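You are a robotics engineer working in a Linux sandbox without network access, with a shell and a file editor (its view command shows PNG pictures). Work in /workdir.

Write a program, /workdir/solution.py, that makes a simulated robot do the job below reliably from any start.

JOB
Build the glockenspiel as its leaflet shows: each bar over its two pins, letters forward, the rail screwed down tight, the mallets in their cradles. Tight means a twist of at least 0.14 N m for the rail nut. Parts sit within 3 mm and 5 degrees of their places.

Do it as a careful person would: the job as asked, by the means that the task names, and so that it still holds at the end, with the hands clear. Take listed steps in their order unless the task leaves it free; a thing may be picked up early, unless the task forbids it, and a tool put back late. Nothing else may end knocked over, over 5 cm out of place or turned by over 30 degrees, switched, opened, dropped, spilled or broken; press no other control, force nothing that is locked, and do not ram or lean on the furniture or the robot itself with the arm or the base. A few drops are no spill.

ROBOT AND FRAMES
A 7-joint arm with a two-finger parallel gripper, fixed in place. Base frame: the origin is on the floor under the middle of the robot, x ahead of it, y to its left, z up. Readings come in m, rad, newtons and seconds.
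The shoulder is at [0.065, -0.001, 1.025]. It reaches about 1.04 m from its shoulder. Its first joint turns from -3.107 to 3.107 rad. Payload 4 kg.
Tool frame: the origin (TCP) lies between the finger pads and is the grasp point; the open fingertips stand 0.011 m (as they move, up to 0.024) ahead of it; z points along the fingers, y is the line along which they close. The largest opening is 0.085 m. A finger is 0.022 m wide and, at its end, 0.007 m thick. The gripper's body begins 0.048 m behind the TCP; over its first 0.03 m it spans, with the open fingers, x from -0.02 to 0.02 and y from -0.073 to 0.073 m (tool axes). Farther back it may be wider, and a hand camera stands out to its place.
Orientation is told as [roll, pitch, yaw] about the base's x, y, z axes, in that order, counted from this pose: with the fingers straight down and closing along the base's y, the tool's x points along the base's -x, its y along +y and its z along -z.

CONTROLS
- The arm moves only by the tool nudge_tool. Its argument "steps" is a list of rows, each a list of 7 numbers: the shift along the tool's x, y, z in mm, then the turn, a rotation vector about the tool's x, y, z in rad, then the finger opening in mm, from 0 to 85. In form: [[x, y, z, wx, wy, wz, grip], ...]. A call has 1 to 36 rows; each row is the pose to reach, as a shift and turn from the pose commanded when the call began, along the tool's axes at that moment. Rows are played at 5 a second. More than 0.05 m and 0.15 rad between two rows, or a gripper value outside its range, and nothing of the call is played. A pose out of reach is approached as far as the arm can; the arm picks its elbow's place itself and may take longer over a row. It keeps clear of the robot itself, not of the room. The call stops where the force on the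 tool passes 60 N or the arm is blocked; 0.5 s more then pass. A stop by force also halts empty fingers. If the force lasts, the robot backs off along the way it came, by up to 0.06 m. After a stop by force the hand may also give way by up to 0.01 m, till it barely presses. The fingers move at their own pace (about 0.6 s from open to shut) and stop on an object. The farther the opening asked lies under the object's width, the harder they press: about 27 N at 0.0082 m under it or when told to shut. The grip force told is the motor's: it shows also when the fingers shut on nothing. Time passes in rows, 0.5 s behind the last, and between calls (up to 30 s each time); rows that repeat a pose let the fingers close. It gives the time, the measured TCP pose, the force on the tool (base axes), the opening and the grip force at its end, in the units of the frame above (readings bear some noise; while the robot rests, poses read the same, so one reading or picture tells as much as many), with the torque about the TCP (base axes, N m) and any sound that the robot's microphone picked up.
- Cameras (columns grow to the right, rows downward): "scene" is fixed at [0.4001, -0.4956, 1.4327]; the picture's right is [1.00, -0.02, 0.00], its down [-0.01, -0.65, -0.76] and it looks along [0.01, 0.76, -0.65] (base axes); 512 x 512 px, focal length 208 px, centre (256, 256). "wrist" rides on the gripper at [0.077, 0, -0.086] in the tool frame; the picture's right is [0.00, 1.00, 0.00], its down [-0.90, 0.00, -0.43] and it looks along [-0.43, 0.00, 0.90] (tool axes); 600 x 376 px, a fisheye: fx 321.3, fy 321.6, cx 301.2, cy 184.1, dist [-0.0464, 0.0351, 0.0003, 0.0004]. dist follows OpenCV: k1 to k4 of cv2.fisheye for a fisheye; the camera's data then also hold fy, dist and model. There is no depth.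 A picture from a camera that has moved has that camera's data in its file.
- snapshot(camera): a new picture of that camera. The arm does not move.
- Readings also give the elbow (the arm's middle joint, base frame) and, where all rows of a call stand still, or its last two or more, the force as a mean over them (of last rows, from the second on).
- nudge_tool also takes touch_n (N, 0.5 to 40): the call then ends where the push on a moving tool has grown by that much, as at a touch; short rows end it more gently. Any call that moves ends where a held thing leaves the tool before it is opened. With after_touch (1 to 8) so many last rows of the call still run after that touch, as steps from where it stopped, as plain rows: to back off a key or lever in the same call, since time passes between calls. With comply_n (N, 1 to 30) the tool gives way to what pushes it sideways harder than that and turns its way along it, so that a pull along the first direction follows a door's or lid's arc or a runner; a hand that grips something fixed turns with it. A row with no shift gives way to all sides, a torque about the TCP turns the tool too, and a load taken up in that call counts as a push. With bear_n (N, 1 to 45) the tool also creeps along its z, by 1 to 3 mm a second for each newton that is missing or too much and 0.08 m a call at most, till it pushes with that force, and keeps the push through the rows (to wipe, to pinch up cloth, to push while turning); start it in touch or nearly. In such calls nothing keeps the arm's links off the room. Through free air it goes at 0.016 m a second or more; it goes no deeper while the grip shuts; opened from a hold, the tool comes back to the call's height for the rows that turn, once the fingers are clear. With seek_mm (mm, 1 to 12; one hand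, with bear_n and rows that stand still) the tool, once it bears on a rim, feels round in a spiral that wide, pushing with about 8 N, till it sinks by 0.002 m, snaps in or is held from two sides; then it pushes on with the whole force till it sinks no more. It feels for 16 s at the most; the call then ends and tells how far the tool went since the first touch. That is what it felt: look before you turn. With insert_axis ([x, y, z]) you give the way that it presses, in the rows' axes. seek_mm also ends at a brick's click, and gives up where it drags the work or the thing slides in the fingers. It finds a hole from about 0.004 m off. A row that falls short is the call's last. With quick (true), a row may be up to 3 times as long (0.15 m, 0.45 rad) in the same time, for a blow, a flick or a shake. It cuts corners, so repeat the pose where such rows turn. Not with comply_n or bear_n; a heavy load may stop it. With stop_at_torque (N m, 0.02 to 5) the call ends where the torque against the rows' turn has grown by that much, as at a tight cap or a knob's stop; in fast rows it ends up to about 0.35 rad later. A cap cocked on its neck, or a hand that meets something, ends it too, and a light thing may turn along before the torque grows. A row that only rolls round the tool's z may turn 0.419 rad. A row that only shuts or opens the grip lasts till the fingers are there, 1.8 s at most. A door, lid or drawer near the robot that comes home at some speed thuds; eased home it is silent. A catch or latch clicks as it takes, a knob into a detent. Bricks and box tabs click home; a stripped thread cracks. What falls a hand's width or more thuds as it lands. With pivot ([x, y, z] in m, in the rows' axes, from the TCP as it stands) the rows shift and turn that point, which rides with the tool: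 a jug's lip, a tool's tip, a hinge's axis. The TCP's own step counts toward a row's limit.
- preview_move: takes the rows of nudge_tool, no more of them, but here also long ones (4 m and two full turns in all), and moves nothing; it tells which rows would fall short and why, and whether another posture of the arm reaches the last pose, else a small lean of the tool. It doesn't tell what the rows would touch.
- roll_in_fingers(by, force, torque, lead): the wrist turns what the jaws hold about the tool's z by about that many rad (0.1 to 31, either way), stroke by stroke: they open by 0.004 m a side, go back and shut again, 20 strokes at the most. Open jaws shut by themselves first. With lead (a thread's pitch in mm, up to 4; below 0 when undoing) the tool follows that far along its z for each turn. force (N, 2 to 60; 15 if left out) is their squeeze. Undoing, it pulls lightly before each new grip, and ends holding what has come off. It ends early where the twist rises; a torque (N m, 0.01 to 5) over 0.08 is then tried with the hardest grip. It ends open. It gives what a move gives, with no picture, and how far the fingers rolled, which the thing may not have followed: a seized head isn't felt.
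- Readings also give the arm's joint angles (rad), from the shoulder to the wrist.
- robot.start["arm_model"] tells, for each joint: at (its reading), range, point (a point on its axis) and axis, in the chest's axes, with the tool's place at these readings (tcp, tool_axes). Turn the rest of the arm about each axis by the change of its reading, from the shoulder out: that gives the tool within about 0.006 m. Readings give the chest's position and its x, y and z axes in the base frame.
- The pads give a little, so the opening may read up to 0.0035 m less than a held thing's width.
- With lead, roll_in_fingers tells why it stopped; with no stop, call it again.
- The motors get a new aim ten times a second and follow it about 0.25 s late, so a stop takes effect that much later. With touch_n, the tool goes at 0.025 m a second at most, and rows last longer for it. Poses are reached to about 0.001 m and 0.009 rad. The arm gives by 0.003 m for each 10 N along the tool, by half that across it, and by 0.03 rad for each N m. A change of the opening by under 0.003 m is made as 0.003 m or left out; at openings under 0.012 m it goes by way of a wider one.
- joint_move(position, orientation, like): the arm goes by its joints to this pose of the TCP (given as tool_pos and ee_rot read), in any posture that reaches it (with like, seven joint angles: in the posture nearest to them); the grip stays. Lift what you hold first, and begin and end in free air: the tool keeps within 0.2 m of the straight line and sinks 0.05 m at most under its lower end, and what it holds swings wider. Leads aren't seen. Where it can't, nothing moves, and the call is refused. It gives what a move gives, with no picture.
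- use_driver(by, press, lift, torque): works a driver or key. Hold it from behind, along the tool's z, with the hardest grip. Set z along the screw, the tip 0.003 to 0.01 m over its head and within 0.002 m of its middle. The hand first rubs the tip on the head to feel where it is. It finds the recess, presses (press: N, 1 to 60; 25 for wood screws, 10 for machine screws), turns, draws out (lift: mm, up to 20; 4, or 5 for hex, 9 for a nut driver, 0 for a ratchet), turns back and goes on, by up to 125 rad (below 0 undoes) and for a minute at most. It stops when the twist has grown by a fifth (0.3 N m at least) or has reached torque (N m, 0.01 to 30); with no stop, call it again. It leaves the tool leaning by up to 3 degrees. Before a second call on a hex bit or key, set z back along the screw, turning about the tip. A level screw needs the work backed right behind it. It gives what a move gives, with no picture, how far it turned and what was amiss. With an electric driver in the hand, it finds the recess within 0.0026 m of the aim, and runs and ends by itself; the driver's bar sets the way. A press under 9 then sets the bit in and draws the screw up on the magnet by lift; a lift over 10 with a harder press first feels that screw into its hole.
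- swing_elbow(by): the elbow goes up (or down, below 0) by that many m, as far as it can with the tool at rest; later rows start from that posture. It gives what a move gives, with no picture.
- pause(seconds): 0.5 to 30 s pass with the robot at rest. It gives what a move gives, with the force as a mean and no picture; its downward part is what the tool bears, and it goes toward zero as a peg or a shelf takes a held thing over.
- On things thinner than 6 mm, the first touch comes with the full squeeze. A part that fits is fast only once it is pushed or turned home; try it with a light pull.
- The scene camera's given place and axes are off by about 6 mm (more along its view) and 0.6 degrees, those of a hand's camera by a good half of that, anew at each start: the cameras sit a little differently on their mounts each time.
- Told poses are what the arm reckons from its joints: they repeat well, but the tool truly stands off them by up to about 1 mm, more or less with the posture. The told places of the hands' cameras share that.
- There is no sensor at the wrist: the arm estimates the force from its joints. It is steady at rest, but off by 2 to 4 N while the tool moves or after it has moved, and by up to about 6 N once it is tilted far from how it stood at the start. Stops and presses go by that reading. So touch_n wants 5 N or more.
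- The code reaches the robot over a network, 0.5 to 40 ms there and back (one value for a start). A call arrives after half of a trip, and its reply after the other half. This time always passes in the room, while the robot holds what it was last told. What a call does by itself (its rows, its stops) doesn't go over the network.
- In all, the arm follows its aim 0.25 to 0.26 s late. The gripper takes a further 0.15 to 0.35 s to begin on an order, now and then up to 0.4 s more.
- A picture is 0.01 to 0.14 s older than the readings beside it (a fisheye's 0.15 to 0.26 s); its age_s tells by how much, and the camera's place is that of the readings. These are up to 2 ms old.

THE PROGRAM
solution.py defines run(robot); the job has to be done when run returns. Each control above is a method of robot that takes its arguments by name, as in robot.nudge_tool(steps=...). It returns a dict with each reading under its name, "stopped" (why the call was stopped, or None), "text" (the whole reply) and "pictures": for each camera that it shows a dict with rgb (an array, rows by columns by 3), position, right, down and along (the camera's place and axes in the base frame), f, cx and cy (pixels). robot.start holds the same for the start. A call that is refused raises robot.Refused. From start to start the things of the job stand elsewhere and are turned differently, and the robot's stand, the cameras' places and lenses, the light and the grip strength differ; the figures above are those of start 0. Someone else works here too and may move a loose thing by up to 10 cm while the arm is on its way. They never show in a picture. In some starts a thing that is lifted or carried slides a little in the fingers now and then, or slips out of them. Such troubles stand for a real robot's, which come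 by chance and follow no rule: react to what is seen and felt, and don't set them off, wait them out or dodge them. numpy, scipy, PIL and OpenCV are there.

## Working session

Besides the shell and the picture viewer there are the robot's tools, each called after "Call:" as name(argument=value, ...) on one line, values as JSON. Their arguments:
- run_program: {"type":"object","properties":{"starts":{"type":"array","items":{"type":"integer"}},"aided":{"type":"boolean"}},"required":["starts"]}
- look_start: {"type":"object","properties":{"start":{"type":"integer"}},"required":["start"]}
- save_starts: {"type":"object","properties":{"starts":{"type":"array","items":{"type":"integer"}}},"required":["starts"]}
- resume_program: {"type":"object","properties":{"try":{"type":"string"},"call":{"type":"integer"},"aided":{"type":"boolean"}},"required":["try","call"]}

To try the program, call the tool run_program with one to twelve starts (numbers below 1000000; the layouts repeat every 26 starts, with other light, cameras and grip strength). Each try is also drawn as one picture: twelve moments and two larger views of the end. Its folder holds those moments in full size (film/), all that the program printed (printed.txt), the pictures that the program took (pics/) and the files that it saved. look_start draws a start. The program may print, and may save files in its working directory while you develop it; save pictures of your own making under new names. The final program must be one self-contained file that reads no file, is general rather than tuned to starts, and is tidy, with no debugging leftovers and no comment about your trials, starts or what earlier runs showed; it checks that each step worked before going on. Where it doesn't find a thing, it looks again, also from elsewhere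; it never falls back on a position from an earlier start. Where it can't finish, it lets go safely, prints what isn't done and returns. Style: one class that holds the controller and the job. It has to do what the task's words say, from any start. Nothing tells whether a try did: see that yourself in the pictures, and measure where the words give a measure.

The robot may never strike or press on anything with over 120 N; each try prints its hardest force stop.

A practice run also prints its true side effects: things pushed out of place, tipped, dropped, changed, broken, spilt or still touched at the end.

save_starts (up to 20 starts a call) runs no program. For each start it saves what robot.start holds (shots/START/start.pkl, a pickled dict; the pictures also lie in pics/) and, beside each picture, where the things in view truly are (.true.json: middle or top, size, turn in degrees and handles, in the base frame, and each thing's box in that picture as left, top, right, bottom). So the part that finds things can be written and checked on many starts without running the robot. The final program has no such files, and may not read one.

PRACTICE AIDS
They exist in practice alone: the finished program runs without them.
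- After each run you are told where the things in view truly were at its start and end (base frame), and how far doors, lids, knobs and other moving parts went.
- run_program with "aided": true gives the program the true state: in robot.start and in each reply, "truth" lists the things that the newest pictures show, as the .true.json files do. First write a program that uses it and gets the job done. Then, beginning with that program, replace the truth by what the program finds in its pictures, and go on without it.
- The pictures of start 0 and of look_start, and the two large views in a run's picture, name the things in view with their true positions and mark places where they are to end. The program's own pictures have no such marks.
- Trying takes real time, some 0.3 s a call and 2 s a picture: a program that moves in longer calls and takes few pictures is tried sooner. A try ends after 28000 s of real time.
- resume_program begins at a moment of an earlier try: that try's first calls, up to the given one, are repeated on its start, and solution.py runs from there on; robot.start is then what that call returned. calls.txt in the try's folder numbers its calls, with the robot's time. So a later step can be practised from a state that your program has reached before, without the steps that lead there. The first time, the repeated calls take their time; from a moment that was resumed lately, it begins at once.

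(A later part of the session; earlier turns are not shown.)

View /workdir/v/w0.png

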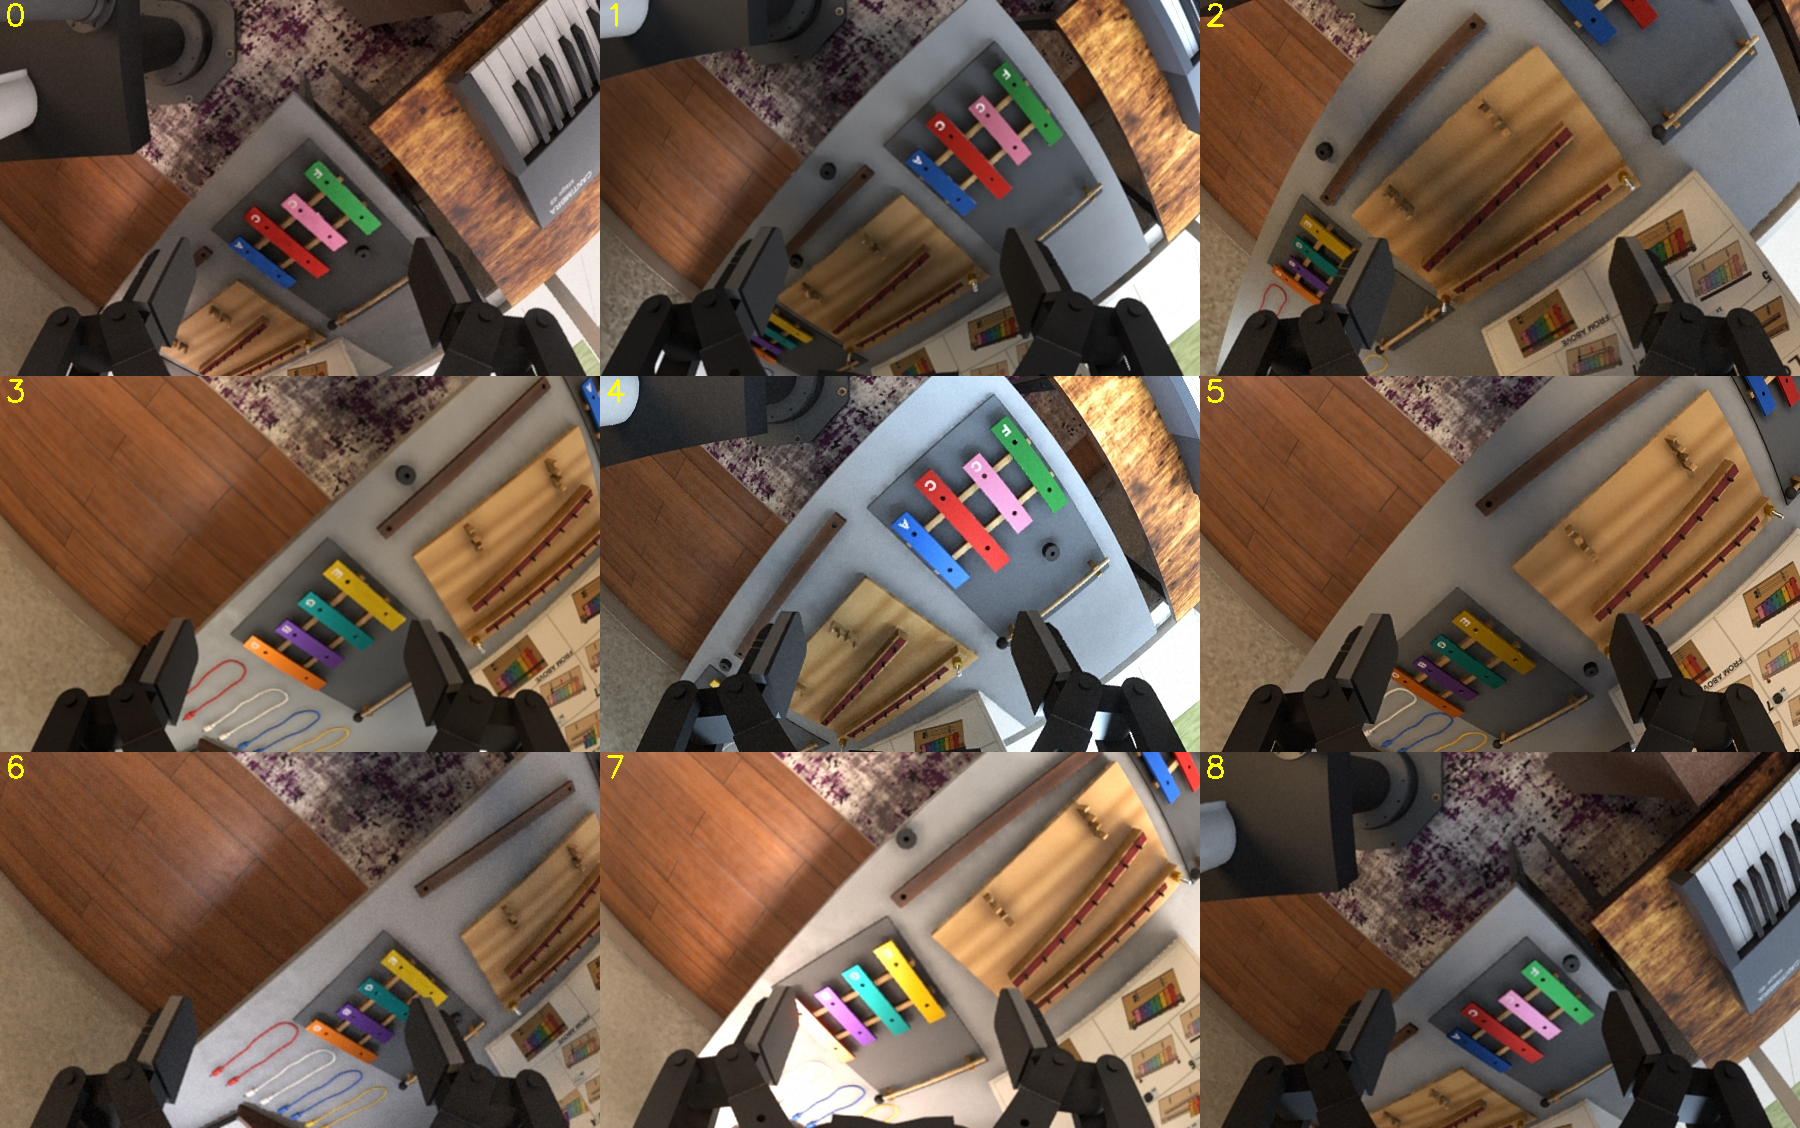

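View /workdir/v/s0.png

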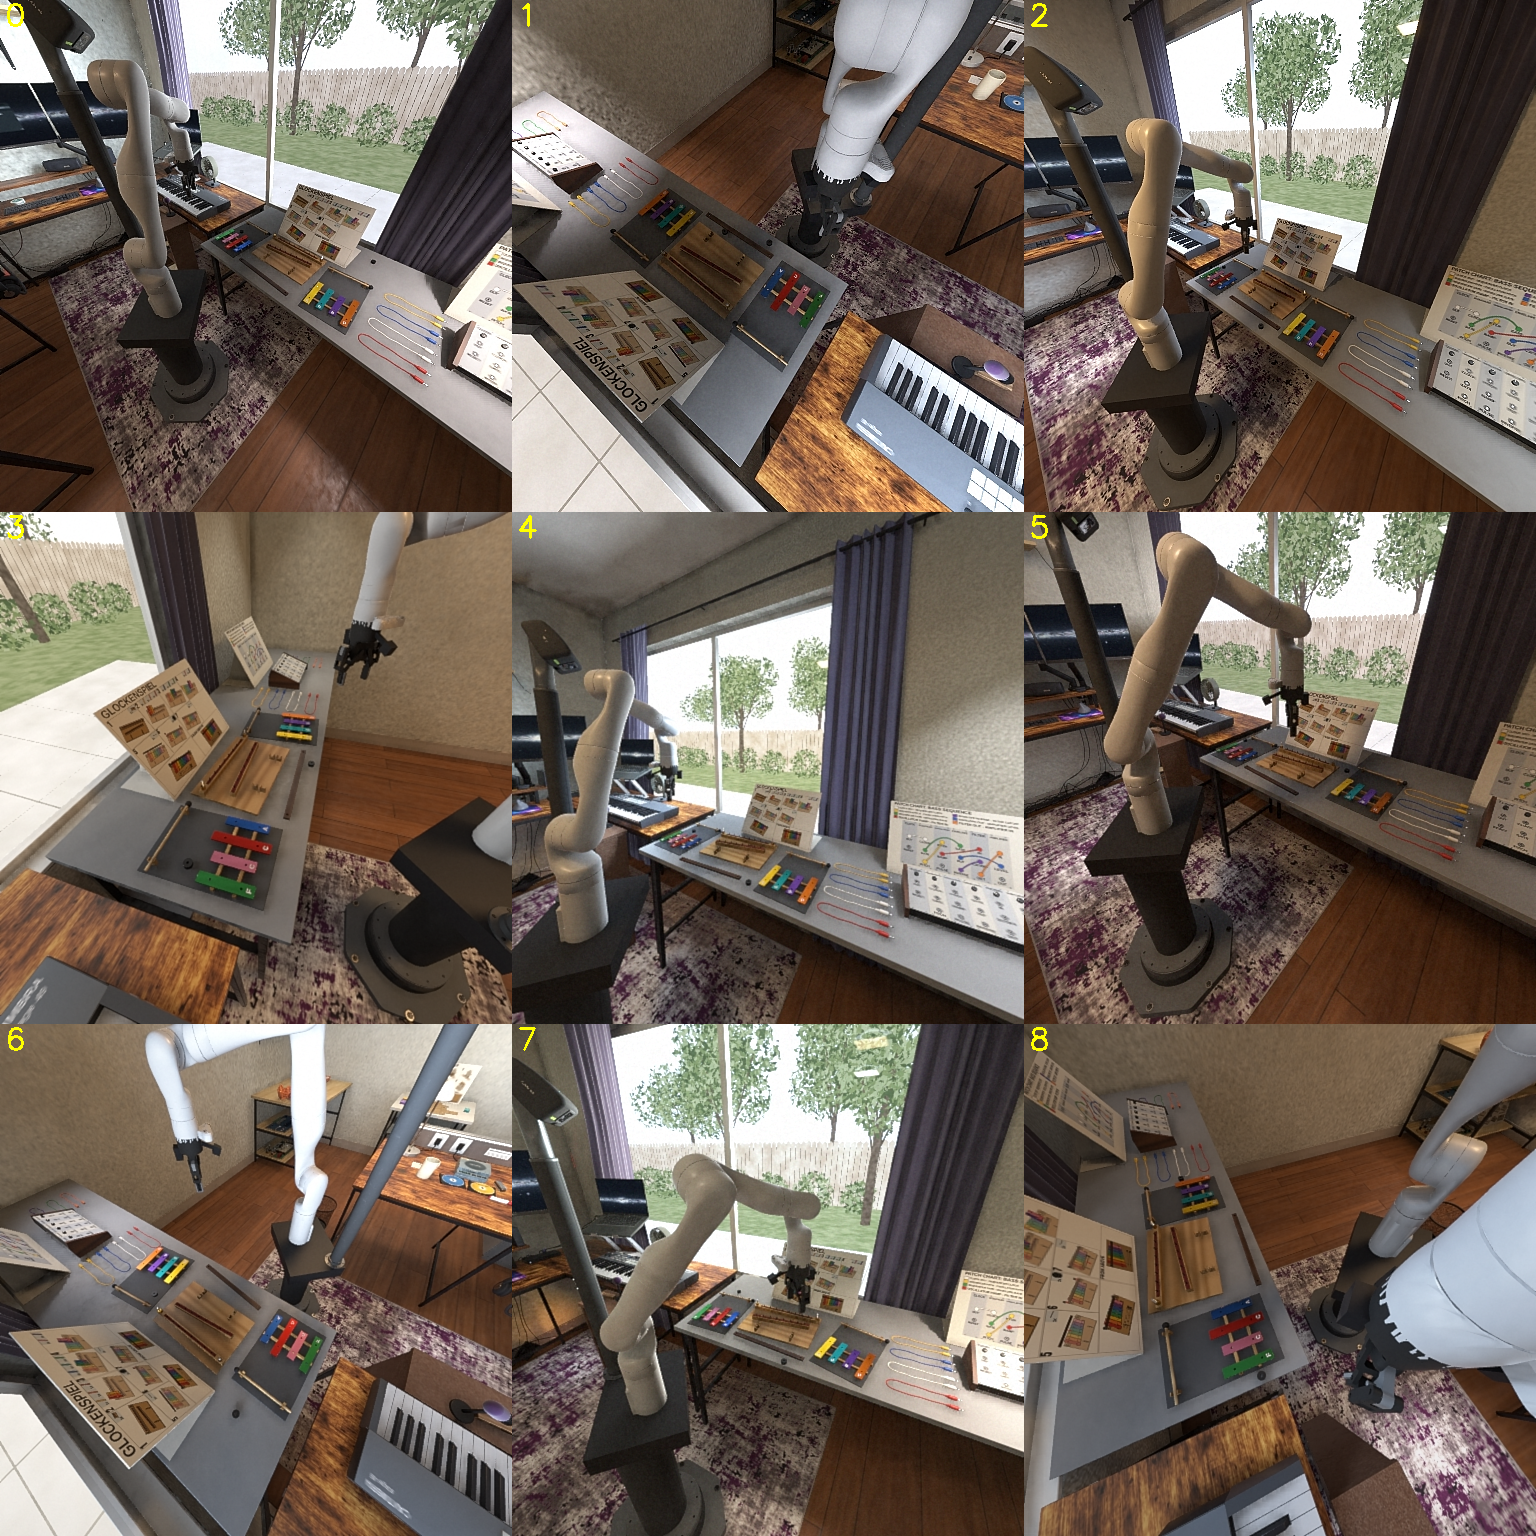

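```bash
mkdir -p /workdir/dev && cd /workdir && cat > dev/lib0.py <<'EOF'
import numpy as np, cv2, pickle, time
from scipy.spatial.transform import Rotation as Rot
R0=np.diag([-1.,1.,-1.])
def rot_of(e): return Rot.from_euler('xyz',e).as_matrix()@R0
def euler_of(R): return Rot.from_matrix(R@R0).as_euler('xyz')
def down(yaw,pitch=0.,roll=0.): return rot_of([roll,pitch,yaw])
class Arm:
    def __init__(s,robot):
        s.r=robot; s.last=robot.start; s.grip=85; s.n=0; s.log=[]
        s.sync()
    def sync(s):
        s.p=np.array(s.last['tool_pos'],float); s.R=rot_of(s.last['ee_rot'])
    @property
    def pos(s): return np.array(s.last['tool_pos'],float)
    def rows(s,p,R,grip,step=0.045,astep=0.14,hold=0):
        d=s.R.T@(np.array(p)-s.p); w=Rot.from_matrix(s.R.T@R).as_rotvec()
        n=int(max(1,np.ceil(np.linalg.norm(d)/step),np.ceil(np.linalg.norm(w)/astep)))
        return [[*map(float,d*1000*k/n),*map(float,w*k/n),float(grip)] for k in list(range(1,n+1))+[n]*hold]
    def go(s,p,R=None,grip=None,step=0.045,astep=0.14,hold=0,verbose=True,**kw):
        if R is None: R=s.R
        if grip is not None: s.grip=grip
        rows=s.rows(p,R,s.grip,step,astep,hold)
        s.last=s.r.nudge_tool(steps=rows,**kw)
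        if s.last['stopped']: s.sync()
        else: s.p=np.array(p,float); s.R=R
        if verbose: print('go',np.round(p,4),'->',s.last['tool_pos'],s.last['ee_rot'],'F',s.last['ft_force'],'w',s.last['width'],s.last['gripper_force'],s.last['stopped'],'t',s.last['time_s'])
        return s.last
    def snap(s,name,cam='wrist'):
        r=s.r.snapshot(camera=cam)
        pic=r['pictures'][cam]
        d={k:v for k,v in r.items() if k!='pictures'}; d['pic']=pic; d['tool']=(s.last['tool_pos'],s.last['ee_rot'])
        pickle.dump(d,open(name+'.pkl','wb'))
        return pic
EOF
cat dev/lib0.py > solution.py && cat >> solution.py <<'EOF'
def run(robot):
    a=Arm(robot)
    T=robot.start['truth']
    print(T)
    y=np.radians(45); f=np.array([np.cos(y),np.sin(y),0]); u=np.array([np.sin(y),-np.cos(y),0])
    c=np.array([0.569,0.305,0.0])
    r=a.go(c+[0,0,1.03]-0.1*f,down(y))
    print(r.keys()); print(r['text']); print(r['pictures'].keys())
    a.snap('over0')
    r=robot.snapshot(camera='wrist'); print(r.keys(), r['text'])
    a.go(c+[0,0,0.98]+0.05*f,down(y,-0.45)); a.snap('leaf0')
    for i,(du,z,df) in enumerate([(-0.12,0.98,0.15),(0,0.98,0.15),(0.12,0.98,0.15),(0.12,0.88,0.11),(0,0.88,0.11),(-0.12,0.88,0.11)]):
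        a.go(c+[0,0,z]+df*f+du*u,down(y,-0.45)); a.snap(f'leaf{i+1}')
    a.go(c+[0,0,0.9]-0.04*f,down(y)); a.snap('frame0')
    for i,(du,df) in enumerate([(-0.11,0.06),(0,0.06),(0.11,0.06),(0.11,-0.04),(-0.11,-0.04)]):
        a.go(c+[0,0,0.83]+df*f+du*u,down(y)); a.snap(f'frame{i+1}')
    for i,p in enumerate([(0.283,0.446,0.85),(0.283,0.446,0.79),(0.323,0.537,0.79),(0.416,0.568,0.82),(0.43,0.184,0.88),(0.7,0.015,0.85),(0.825,0.148,0.82)]):
        a.go([*a.p[:2],0.88]); a.go([*p[:2],0.88]);a.go(p); a.snap(f'part{i}')
EOF
```

```text
(no output)
```

Call:
run_program(starts=[0], aided=true)

```text
start 0: the program ran to its end; ended at 47 s after 57 calls; force stops 0; side effects: none; picture: runs/004_start0/film.png
truly, at the start (base frame, m): glockenspiel frame middle [0.569, 0.305, 0.756], turned -45.0 degrees; tone bar middle [0.301, 0.427, 0.742], turned -46.0 degrees; tone bar middle [0.763, -0.037, 0.742], turned -41.0 degrees; tone bar middle [0.645, 0.065, 0.742], turned -41.0 degrees; tone bar middle [0.229, 0.502, 0.742], turned -46.0 degrees; tone bar middle [0.684, 0.031, 0.742], turned -41.0 degrees; tone bar middle [0.337, 0.389, 0.742], turned -46.0 degrees; tone bar middle [0.724, -0.003, 0.742], turned -41.0 degrees; tone bar middle [0.265, 0.465, 0.742], turned -46.0 degrees; keeper rail middle [0.43, 0.184, 0.729], turned -48.0 degrees; mallet middle [0.416, 0.568, 0.744], turned -46.0 degrees; mallet middle [0.825, 0.148, 0.744], turned -41.0 degrees; rail nut middle [0.323, 0.537, 0.736], turned -44.0 degrees; c six piano key middle [0.086, 0.676, 0.794], turned to -0.0 degrees (shut 0.0, open 3.0); b five piano key middle [0.064, 0.684, 0.794], turned to -0.0 degrees (shut 0.0, open 3.0); a five piano key middle [0.047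, 0.702, 0.794], turned to -0.0 degrees (shut 0.0, open 3.0)
truly, at the end (base frame, m): glockenspiel frame middle [0.569, 0.305, 0.756], turned -45.0 degrees; tone bar middle [0.301, 0.427, 0.742], turned -46.0 degrees; tone bar middle [0.763, -0.037, 0.742], turned -41.0 degrees; tone bar middle [0.645, 0.065, 0.742], turned -41.0 degrees; tone bar middle [0.229, 0.502, 0.742], turned -46.0 degrees; tone bar middle [0.684, 0.031, 0.742], turned -41.0 degrees; tone bar middle [0.337, 0.389, 0.742], turned -46.0 degrees; tone bar middle [0.724, -0.003, 0.742], turned -41.0 degrees; tone bar middle [0.265, 0.465, 0.742], turned -46.0 degrees; keeper rail middle [0.43, 0.184, 0.729], turned -48.0 degrees; mallet middle [0.416, 0.568, 0.744], turned -46.0 degrees; mallet middle [0.825, 0.148, 0.744], turned -41.0 degrees; parts rest middle [0.743, 0.06, 0.738], turned -41.0 degrees; patch lead middle [0.828, -0.178, 0.728]; patch lead middle [0.888, -0.117, 0.728]; patch lead middle [0.949, -0.057, 0.728]
truly, parts that move: c six piano key turns from 0 (shut) to 3 (open) degrees: -0 at the start, -0 to -0 on the way, -0 at the end; b five piano key turns from 0 (shut) to 3 (open) degrees: -0 at the start, -0 to -0 on the way, -0 at the end; a five piano key turns from 0 (shut) to 3 (open) degrees: -0 at the start, -0 to -0 on the way, -0 at the end; a sharp five piano key turns from 0 (shut) to 3 (open) degrees: -0 at the start, -0 to -0 on the way, -0 at the end
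] [0.002, -0.002, 0.785] F [1.9, -0.9, 2.3] w 0.0853 0.1 None t 24.2
go [0.4629 0.3545 0.88  ] -> [0.4506, 0.3665, 0.8794] [0.001, -0.002, 0.785] F [1.8, 1.6, 3.0] w 0.0853 0.0 None t 25.9
go [0.283 0.446 0.88 ] -> [0.2715, 0.4582, 0.8798] [-0.003, -0.004, 0.786] F [1.0, -0.1, 0.7] w 0.0853 0.0 None t 27.4
go [0.283 0.446 0.85 ] -> [0.2716, 0.458, 0.8495] [0.0, -0.002, 0.785] F [1.5, 1.0, 1.8] w 0.0853 0.1 None t 28.3
go [0.283 0.446 0.88 ] -> [0.2714, 0.4578, 0.8797] [0.002, -0.002, 0.785] F [2.3, 1.5, 1.6] w 0.0853 0.0 None t 29.0
go [0.283 0.446 0.88 ] -> [0.2714, 0.4578, 0.8798] [0.0, -0.002, 0.785] F [1.8, 1.1, 1.9] w 0.0853 0.1 None t 29.7
go [0.283 0.446 0.79 ] -> [0.2714, 0.4583, 0.7892] [0.0, -0.002, 0.787] F [1.6, 0.4, 3.0] w 0.0853 0.0 None t 30.6
go [0.283 0.446 0.88 ] -> [0.2707, 0.4581, 0.8803] [0.001, -0.004, 0.787] F [1.7, 0.8, 3.0] w 0.0853 0.0 None t 31.6
go [0.323 0.537 0.88 ] -> [0.3114, 0.549, 0.8793] [0.0, 0.006, 0.787] F [0.5, 1.6, 2.5] w 0.0853 0.0 None t 32.7
go [0.323 0.537 0.79 ] -> [0.312, 0.549, 0.7896] [0.0, -0.002, 0.785] F [1.8, 1.5, 2.1] w 0.0853 0.0 None t 33.8
go [0.323 0.537 0.88 ] -> [0.3122, 0.5489, 0.8803] [0.002, -0.004, 0.787] F [1.9, 1.5, 2.3] w 0.0853 0.1 None t 34.9
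go [0.416 0.568 0.88 ] -> [0.4047, 0.5789, 0.8797] [0.0, 0.0, 0.785] F [1.7, 0.6, 2.1] w 0.0853 0.1 None t 36.1
go [0.416 0.568 0.82 ] -> [0.4043, 0.5802, 0.8197] [0.0, -0.002, 0.787] F [1.0, 1.7, 2.2] w 0.0853 0.1 None t 37.0
go [0.416 0.568 0.88 ] -> [0.4044, 0.5801, 0.8795] [0.002, -0.002, 0.785] F [1.6, 2.8, 1.7] w 0.0853 0.1 None t 38.0
go [0.43  0.184 0.88 ] -> [0.4171, 0.1954, 0.8798] [0.003, -0.007, 0.787] F [3.2, 0.8, 2.1] w 0.0853 0.0 None t 40.4
go [0.43  0.184 0.88 ] -> [0.4174, 0.1963, 0.88] [0.0, -0.002, 0.787] F [2.3, 0.7, 2.3] w 0.0853 0.1 None t 41.1
go [0.43  0.184 0.88 ] -> [0.4174, 0.1963, 0.88] [0.0, -0.001, 0.785] F [2.2, 0.8, 2.2] w 0.0853 0.0 None t 41.8
go [0.7   0.015 0.88 ] -> [0.6352, 0.0593, 0.8796] [0.002, -0.001, 0.785] F [1.9, 1.4, 2.6] w 0.0853 0.0 None t 44.1
go [0.7   0.015 0.85 ] -> [0.6348, 0.0592, 0.8501] [-0.002, 0.0, 0.787] F [1.0, 0.1, 2.1] w 0.0853 0.0 None t 44.8
go [0.7   0.015 0.88 ] -> [0.6345, 0.0588, 0.8795] [0.002, -0.002, 0.786] F [1.6, -0.4, 3.2] w 0.0853 0.0 None t 45.5
go [0.825 0.148 0.88 ] -> [0.6375, 0.0616, 0.8786] [0.002, -0.002, 0.777] F [0.7, 0.9, 1.2] w 0.0853 0.1 None t 46.3
go [0.825 0.148 0.82 ] -> [0.6378, 0.0616, 0.8188] [0.002, -0.002, 0.777] F [2.0, 0.2, 2.0] w 0.0853 0.0 None t 47.2
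```

```bash
cd /workdir/runs/004_start0 && ls -R . | head -80; cut -c1-400 printed.txt | head -50; cat calls.txt | cut -c1-200 | tail -20
```

```text
.:
calls.txt
film
film.png
frame0.pkl
frame1.pkl
frame2.pkl
frame3.pkl
frame4.pkl
frame5.pkl
leaf0.pkl
leaf1.pkl
leaf2.pkl
leaf3.pkl
leaf4.pkl
leaf5.pkl
leaf6.pkl
over0.pkl
part0.pkl
part1.pkl
part2.pkl
part3.pkl
part4.pkl
part5.pkl
part6.pkl
pics
printed.txt
solution.py

./film:
00_0s.png
01_5s.png
02_12s.png
03_12s.png
04_18s.png
05_24s.png
06_30s.png
07_35s.png
08_40s.png
09_40s.png
10_46s.png
11_47s.png

./pics:
000_scene.json
000_scene.png
000_wrist.json
000_wrist.png
002_wrist.json
002_wrist.png
003_wrist.json
003_wrist.png
006_wrist.json
006_wrist.png
008_wrist.json
008_wrist.png
010_wrist.json
010_wrist.png
013_wrist.json
013_wrist.png
015_wrist.json
015_wrist.png
017_wrist.json
017_wrist.png
019_wrist.json
019_wrist.png
021_wrist.json
021_wrist.png
024_wrist.json
024_wrist.png
026_wrist.json
026_wrist.png
028_wrist.json
028_wrist.png
030_wrist.json
030_wrist.png
033_wrist.json
033_wrist.png
037_wrist.json
037_wrist.png
[{'name': 'glockenspiel frame', 'centre': [0.569, 0.305, 0.756], 'size': [0.32, 0.215, 0.062], 'yaw': -45.0, 'tilt': 0, 'foot_top_z': [0.725, 0.787]}, {'name': 'tone bar', 'centre': [0.301, 0.427, 0.742], 'size': [0.025, 0.15, 0.005], 'yaw': -46.0, 'tilt': 0, 'foot_top_z': [0.74, 0.745]}, {'name': 'tone bar', 'centre': [0.763, -0.037, 0.742], 'size': [0.025, 0.142, 0.005], 'yaw': -41.0, 'tilt': 0,
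go [0.4983 0.2343 1.03  ] -> [0.4974, 0.2355, 1.0308] [0.0, 0.002, 0.784] F [2.1, 0.5, 2.0] w 0.0853 0.1 None t 3.9
dict_keys(['stopped', 'text', 'time_s', 'tool_pos', 'ee_rot', 'ft_force', 'ft_torque', 'width', 'gripper_force', 'joint angles', 'elbow', "joints allow a turn about the tool's z of", 'chest position', 'chest axes', 'truth', 'pictures'])
time_s: 3.9
tool_pos: [0.4974, 0.2355, 1.0308]
ee_rot: [0.0, 0.002, 0.784]
ft_force: [2.1, 0.5, 2.0]
ft_torque: [-0.23, 0.27, -0.16]
width: 0.0853
gripper_force: 0.1
joint angles: [0.005, 0.62, -0.909, 1.278, 0.478, 1.466, 3.058]
elbow: [0.3, -0.0071, 1.3701]
joints allow a turn about the tool's z of: [6.283, -0.349]
chest position: [-0.0002, -0.0, 1.0249]
chest axes: [[1.0, 0.0, 0.0], [0.0, 1.0, 0.0], [0.0, 0.0, 1.0]]
dict_keys([])
dict_keys(['stopped', 'text', 'taken', 'truth', 'pictures']) taken
go [0.6044 0.3404 0.98  ] -> [0.6032, 0.3419, 0.9805] [0.002, -0.445, 0.782] F [2.7, 1.5, 3.1] w 0.0853 0.1 None t 5.2
go [0.5902 0.4959 0.98  ] -> [0.5908, 0.4951, 0.9802] [0.002, -0.451, 0.782] F [2.4, 0.4, 3.7] w 0.0853 0.1 None t 7.3
go [0.6751 0.4111 0.98  ] -> [0.6744, 0.4121, 0.9806] [0.001, -0.449, 0.782] F [0.6, 1.3, 2.6] w 0.0853 0.1 None t 9.2
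go [0.7599 0.3262 0.98  ] -> [0.7473, 0.3374, 0.9802] [0.002, -0.45, 0.786] F [2.5, 1.8, 4.9] w 0.0853 0.0 None t 12.0
go [0.7316 0.2979 0.88  ] -> [0.7192, 0.3094, 0.8805] [-0.002, -0.452, 0.785] F [0.1, 1.2, 1.5] w 0.0853 0.1 None t 13.1
go [0.6468 0.3828 0.88  ] -> [0.635, 0.3943, 0.8796] [-0.005, -0.45, 0.783] F [2.0, 1.0, 2.9] w 0.0853 0.0 None t 14.3
go [0.5619 0.4676 0.88  ] -> [0.5509, 0.4795, 0.8799] [-0.003, -0.45, 0.783] F [1.1, 1.6, 3.1] w 0.0853 0.0 None t 15.4
go [0.5407 0.2767 0.9   ] -> [0.5282, 0.289, 0.9003] [0.005, -0.005, 0.785] F [2.1, 1.5, 0.7] w 0.0853 0.0 None t 17.0
go [0.5336 0.4252 0.83  ] -> [0.5223, 0.4373, 0.8296] [-0.002, 0.003, 0.784] F [2.7, 0.3, 2.6] w 0.0853 0.0 None t 18.3
go [0.6114 0.3474 0.83  ] -> [0.5988, 0.3589, 0.8307] [0.005, -0.002, 0.785] F [2.2, 1.2, 3.0] w 0.0853 0.0 None t 19.4
go [0.6892 0.2696 0.83  ] -> [0.6778, 0.2789, 0.8297] [0.005, 0.0, 0.772] F [1.3, 0.0, 1.8] w 0.0853 0.1 None t 20.7
go [0.6185 0.1989 0.83  ] -> [0.6067, 0.2103, 0.8302] [0.0, -0.005, 0.78] F [2.3, 0.2, 2.4] w 0.0853 0.3 None t 21.9
go [0.4629 0.3545 0.83  ] -> [0.4517, 0.3657, 0.8294] [0.002, -0.002, 0.785] F [1.9, -0.9, 2.3] w 0.0853 0.1 None t 24.2
go [0.4629 0.3545 0.88  ] -> [0.4506, 0.3665, 0.8794] [0.001, -0.002, 0.785] F [1.8, 1.6, 3.0] w 0.0853 0.0 None t 25.9
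go [0.283 0.446 0.88 ] -> [0.2715, 0.4582, 0.8798] [-0.003, -0.004, 0.786] F [1.0, -0.1, 0.7] w 0.0853 0.0 None t 27.4
go [0.283 0.446 0.85 ] -> [0.2716, 0.458, 0.8495] [0.0, -0.002, 0.785] F [1.5, 1.0, 1.8] w 0.0853 0.1 None t 28.3
go [0.283 0.446 0.88 ] -> [0.2714, 0.4578, 0.8797] [0.002, -0.002, 0.785] F [2.3, 1.5, 1.6] w 0.0853 0.0 None t 29.0
go [0.283 0.446 0.88 ] -> [0.2714, 0.4578, 0.8798] [0.0, -0.002, 0.785] F [1.8, 1.1, 1.9] w 0.0853 0.1 None t 29.7
go [0.283 0.446 0.79 ] -> [0.2714, 0.4583, 0.7892] [0.0, -0.002, 0.787] F [1.6, 0.4, 3.0] w 0.0853 0.0 None t 30.6
go [0.283 0.446 0.88 ] -> [0.2707, 0.4581, 0.8803] [0.001, -0.004, 0.787] F [1.7, 0.8, 3.0] w 0.0853 0.0 None t 31.6
go [0.323 0.537 0.88 ] -> [0.3114, 0.549, 0.8793] [0.0, 0.006, 0.787] F [0.5, 1.6, 2.5] w 0.0853 0.0 None t 32.7
go [0.323 0.537 0.79 ] -> [0.312, 0.549, 0.7896] [0.0, -0.002, 0.785] F [1.8, 1.5, 2.1] w 0.0853 0.0 None t 33.8
go [0.323 0.537 0.88 ] -> [0.3122, 0.5489, 0.8803] [0.002, -0.004, 0.787] F [1.9, 1.5, 2.3] w 0.0853 0.1 None t 34.9
go [0.416 0.568 0.88 ] -> [0.4047, 0.5789, 0.8797] [0.0, 0.0, 0.785] F [1.7, 0.6, 2.1] w 0.0853 0.1 None t 36.1
go [0.416 0.568 0.82 ] -> [0.4043, 0.5802, 0.8197] [0.0, -0.002, 0.787] F [1.0, 1.7, 2.2] w 0.0853 0.1 None t 37.0
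go [0.416 0.568 0.88 ] -> [0.4044, 0.5801, 0.8795] [0.002, -0.002, 0.785] F [1.6, 2.8, 1.7] w 0.0853 0.1 None t 38.0
go [0.43  0.184 0.88 ] -> [0.4171, 0.1954, 0.8798] [0.003, -0.007, 0.787] F [3.2, 0.8, 2.1] w 0.0853 0.0 None t 40.4
go [0.43  0.184 0.88 ] -> [0.4174, 0.1963, 0.88] [0.0, -0.002, 0.787] F [2.3, 0.7, 2.3] w 0.0853 0.1 None t 41.1
go [0.43  0.184 0.88 ] -> [0.4174, 0.1963, 0.88] [0.0, -0.001, 0.785] F [2.2, 0.8, 2.2] w 0.0853 0.0 None t 41.8
go [0.7   0.015 0.88 ] -> [0.6352, 0.0593, 0.8796] [0.002, -0.001, 0.785] F [1.9, 1.4, 2.6] w 0.0853 0.0 None t 44.1
go [0.7   0.015 0.85 ] -> [0.6348, 0.0592, 0.8501] [-0.002, 0.0, 0.787] F [1.0, 0.1, 2.1] w 0.0853 0.0 None t 44.8
go [0.7   0.015 0.88 ] -> [0.6345, 0.0588, 0.8795] [0.002, -0.002, 0.786] F [1.6, -0.4, 3.2] w 0.0853 0.0 None t 45.5
go [0.825 0.148 0.88 ] -> [0.6375, 0.0616, 0.8786] [0.002, -0.002, 0.777] F [0.7, 0.9, 1.2] w 0.0853 0.1 None t 46.3
38 31.6 s nudge_tool
39 32.7 s nudge_tool
40 33.8 s nudge_tool
41 33.8 s snapshot
42 34.9 s nudge_tool
43 36.1 s nudge_tool
44 37.0 s nudge_tool
45 37.1 s snapshot
46 38.0 s nudge_tool
47 40.4 s nudge_tool
48 41.1 s nudge_tool
49 41.1 s snapshot
50 41.8 s nudge_tool
51 44.1 s nudge_tool
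52 44.8 s nudge_tool
53 44.8 s snapshot
54 45.5 s nudge_tool
55 46.3 s nudge_tool
56 47.2 s nudge_tool
57 47.2 s snapshot
```

```bash
cd /workdir && cat > dev/mont.py <<'EOF'
import sys,pickle,cv2,numpy as np
def load(f):
    if f.endswith('.pkl'):
        d=pickle.load(open(f,'rb')); return d['pic']['rgb'][...,::-1].copy()
    return cv2.imread(f)
def mont(out,files,cols=2,scale=1.5,flip=False):
    ims=[]
    for f in files:
        im=load(f)
        if flip: im=im[::-1,::-1].copy()
        im=cv2.resize(im,None,fx=scale,fy=scale,interpolation=cv2.INTER_CUBIC)
        cv2.putText(im,f.split('/')[-1],(5,18),0,0.6,(0,255,255),2); ims.append(im)
    h=max(i.shape[0] for i in ims); w=max(i.shape[1] for i in ims)
    ims=[cv2.copyMakeBorder(i,0,h-i.shape[0],0,w-i.shape[1],0) for i in ims]
    while len(ims)%cols: ims.append(ims[0]*0)
    cv2.imwrite(out,np.vstack([np.hstack(ims[i:i+cols]) for i in range(0,len(ims),cols)]))
if __name__=='__main__':
    mont(sys.argv[1],sys.argv[5:],int(sys.argv[2]),float(sys.argv[3]),int(sys.argv[4]))
EOF
R=runs/004_start0; python3 dev/mont.py v/a.png 2 1.6 1 $R/leaf{0,1,2,3,4,6}.pkl; python3 dev/mont.py v/b.png 2 1.6 1 $R/frame{0,1,2,3,4,5}.pkl;  python3 dev/mont.py v/c.png 2 1.6 1 $R/part{0,1,2,3,4}.pkl $R/over0.pkl
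```

```text
(no output)
```

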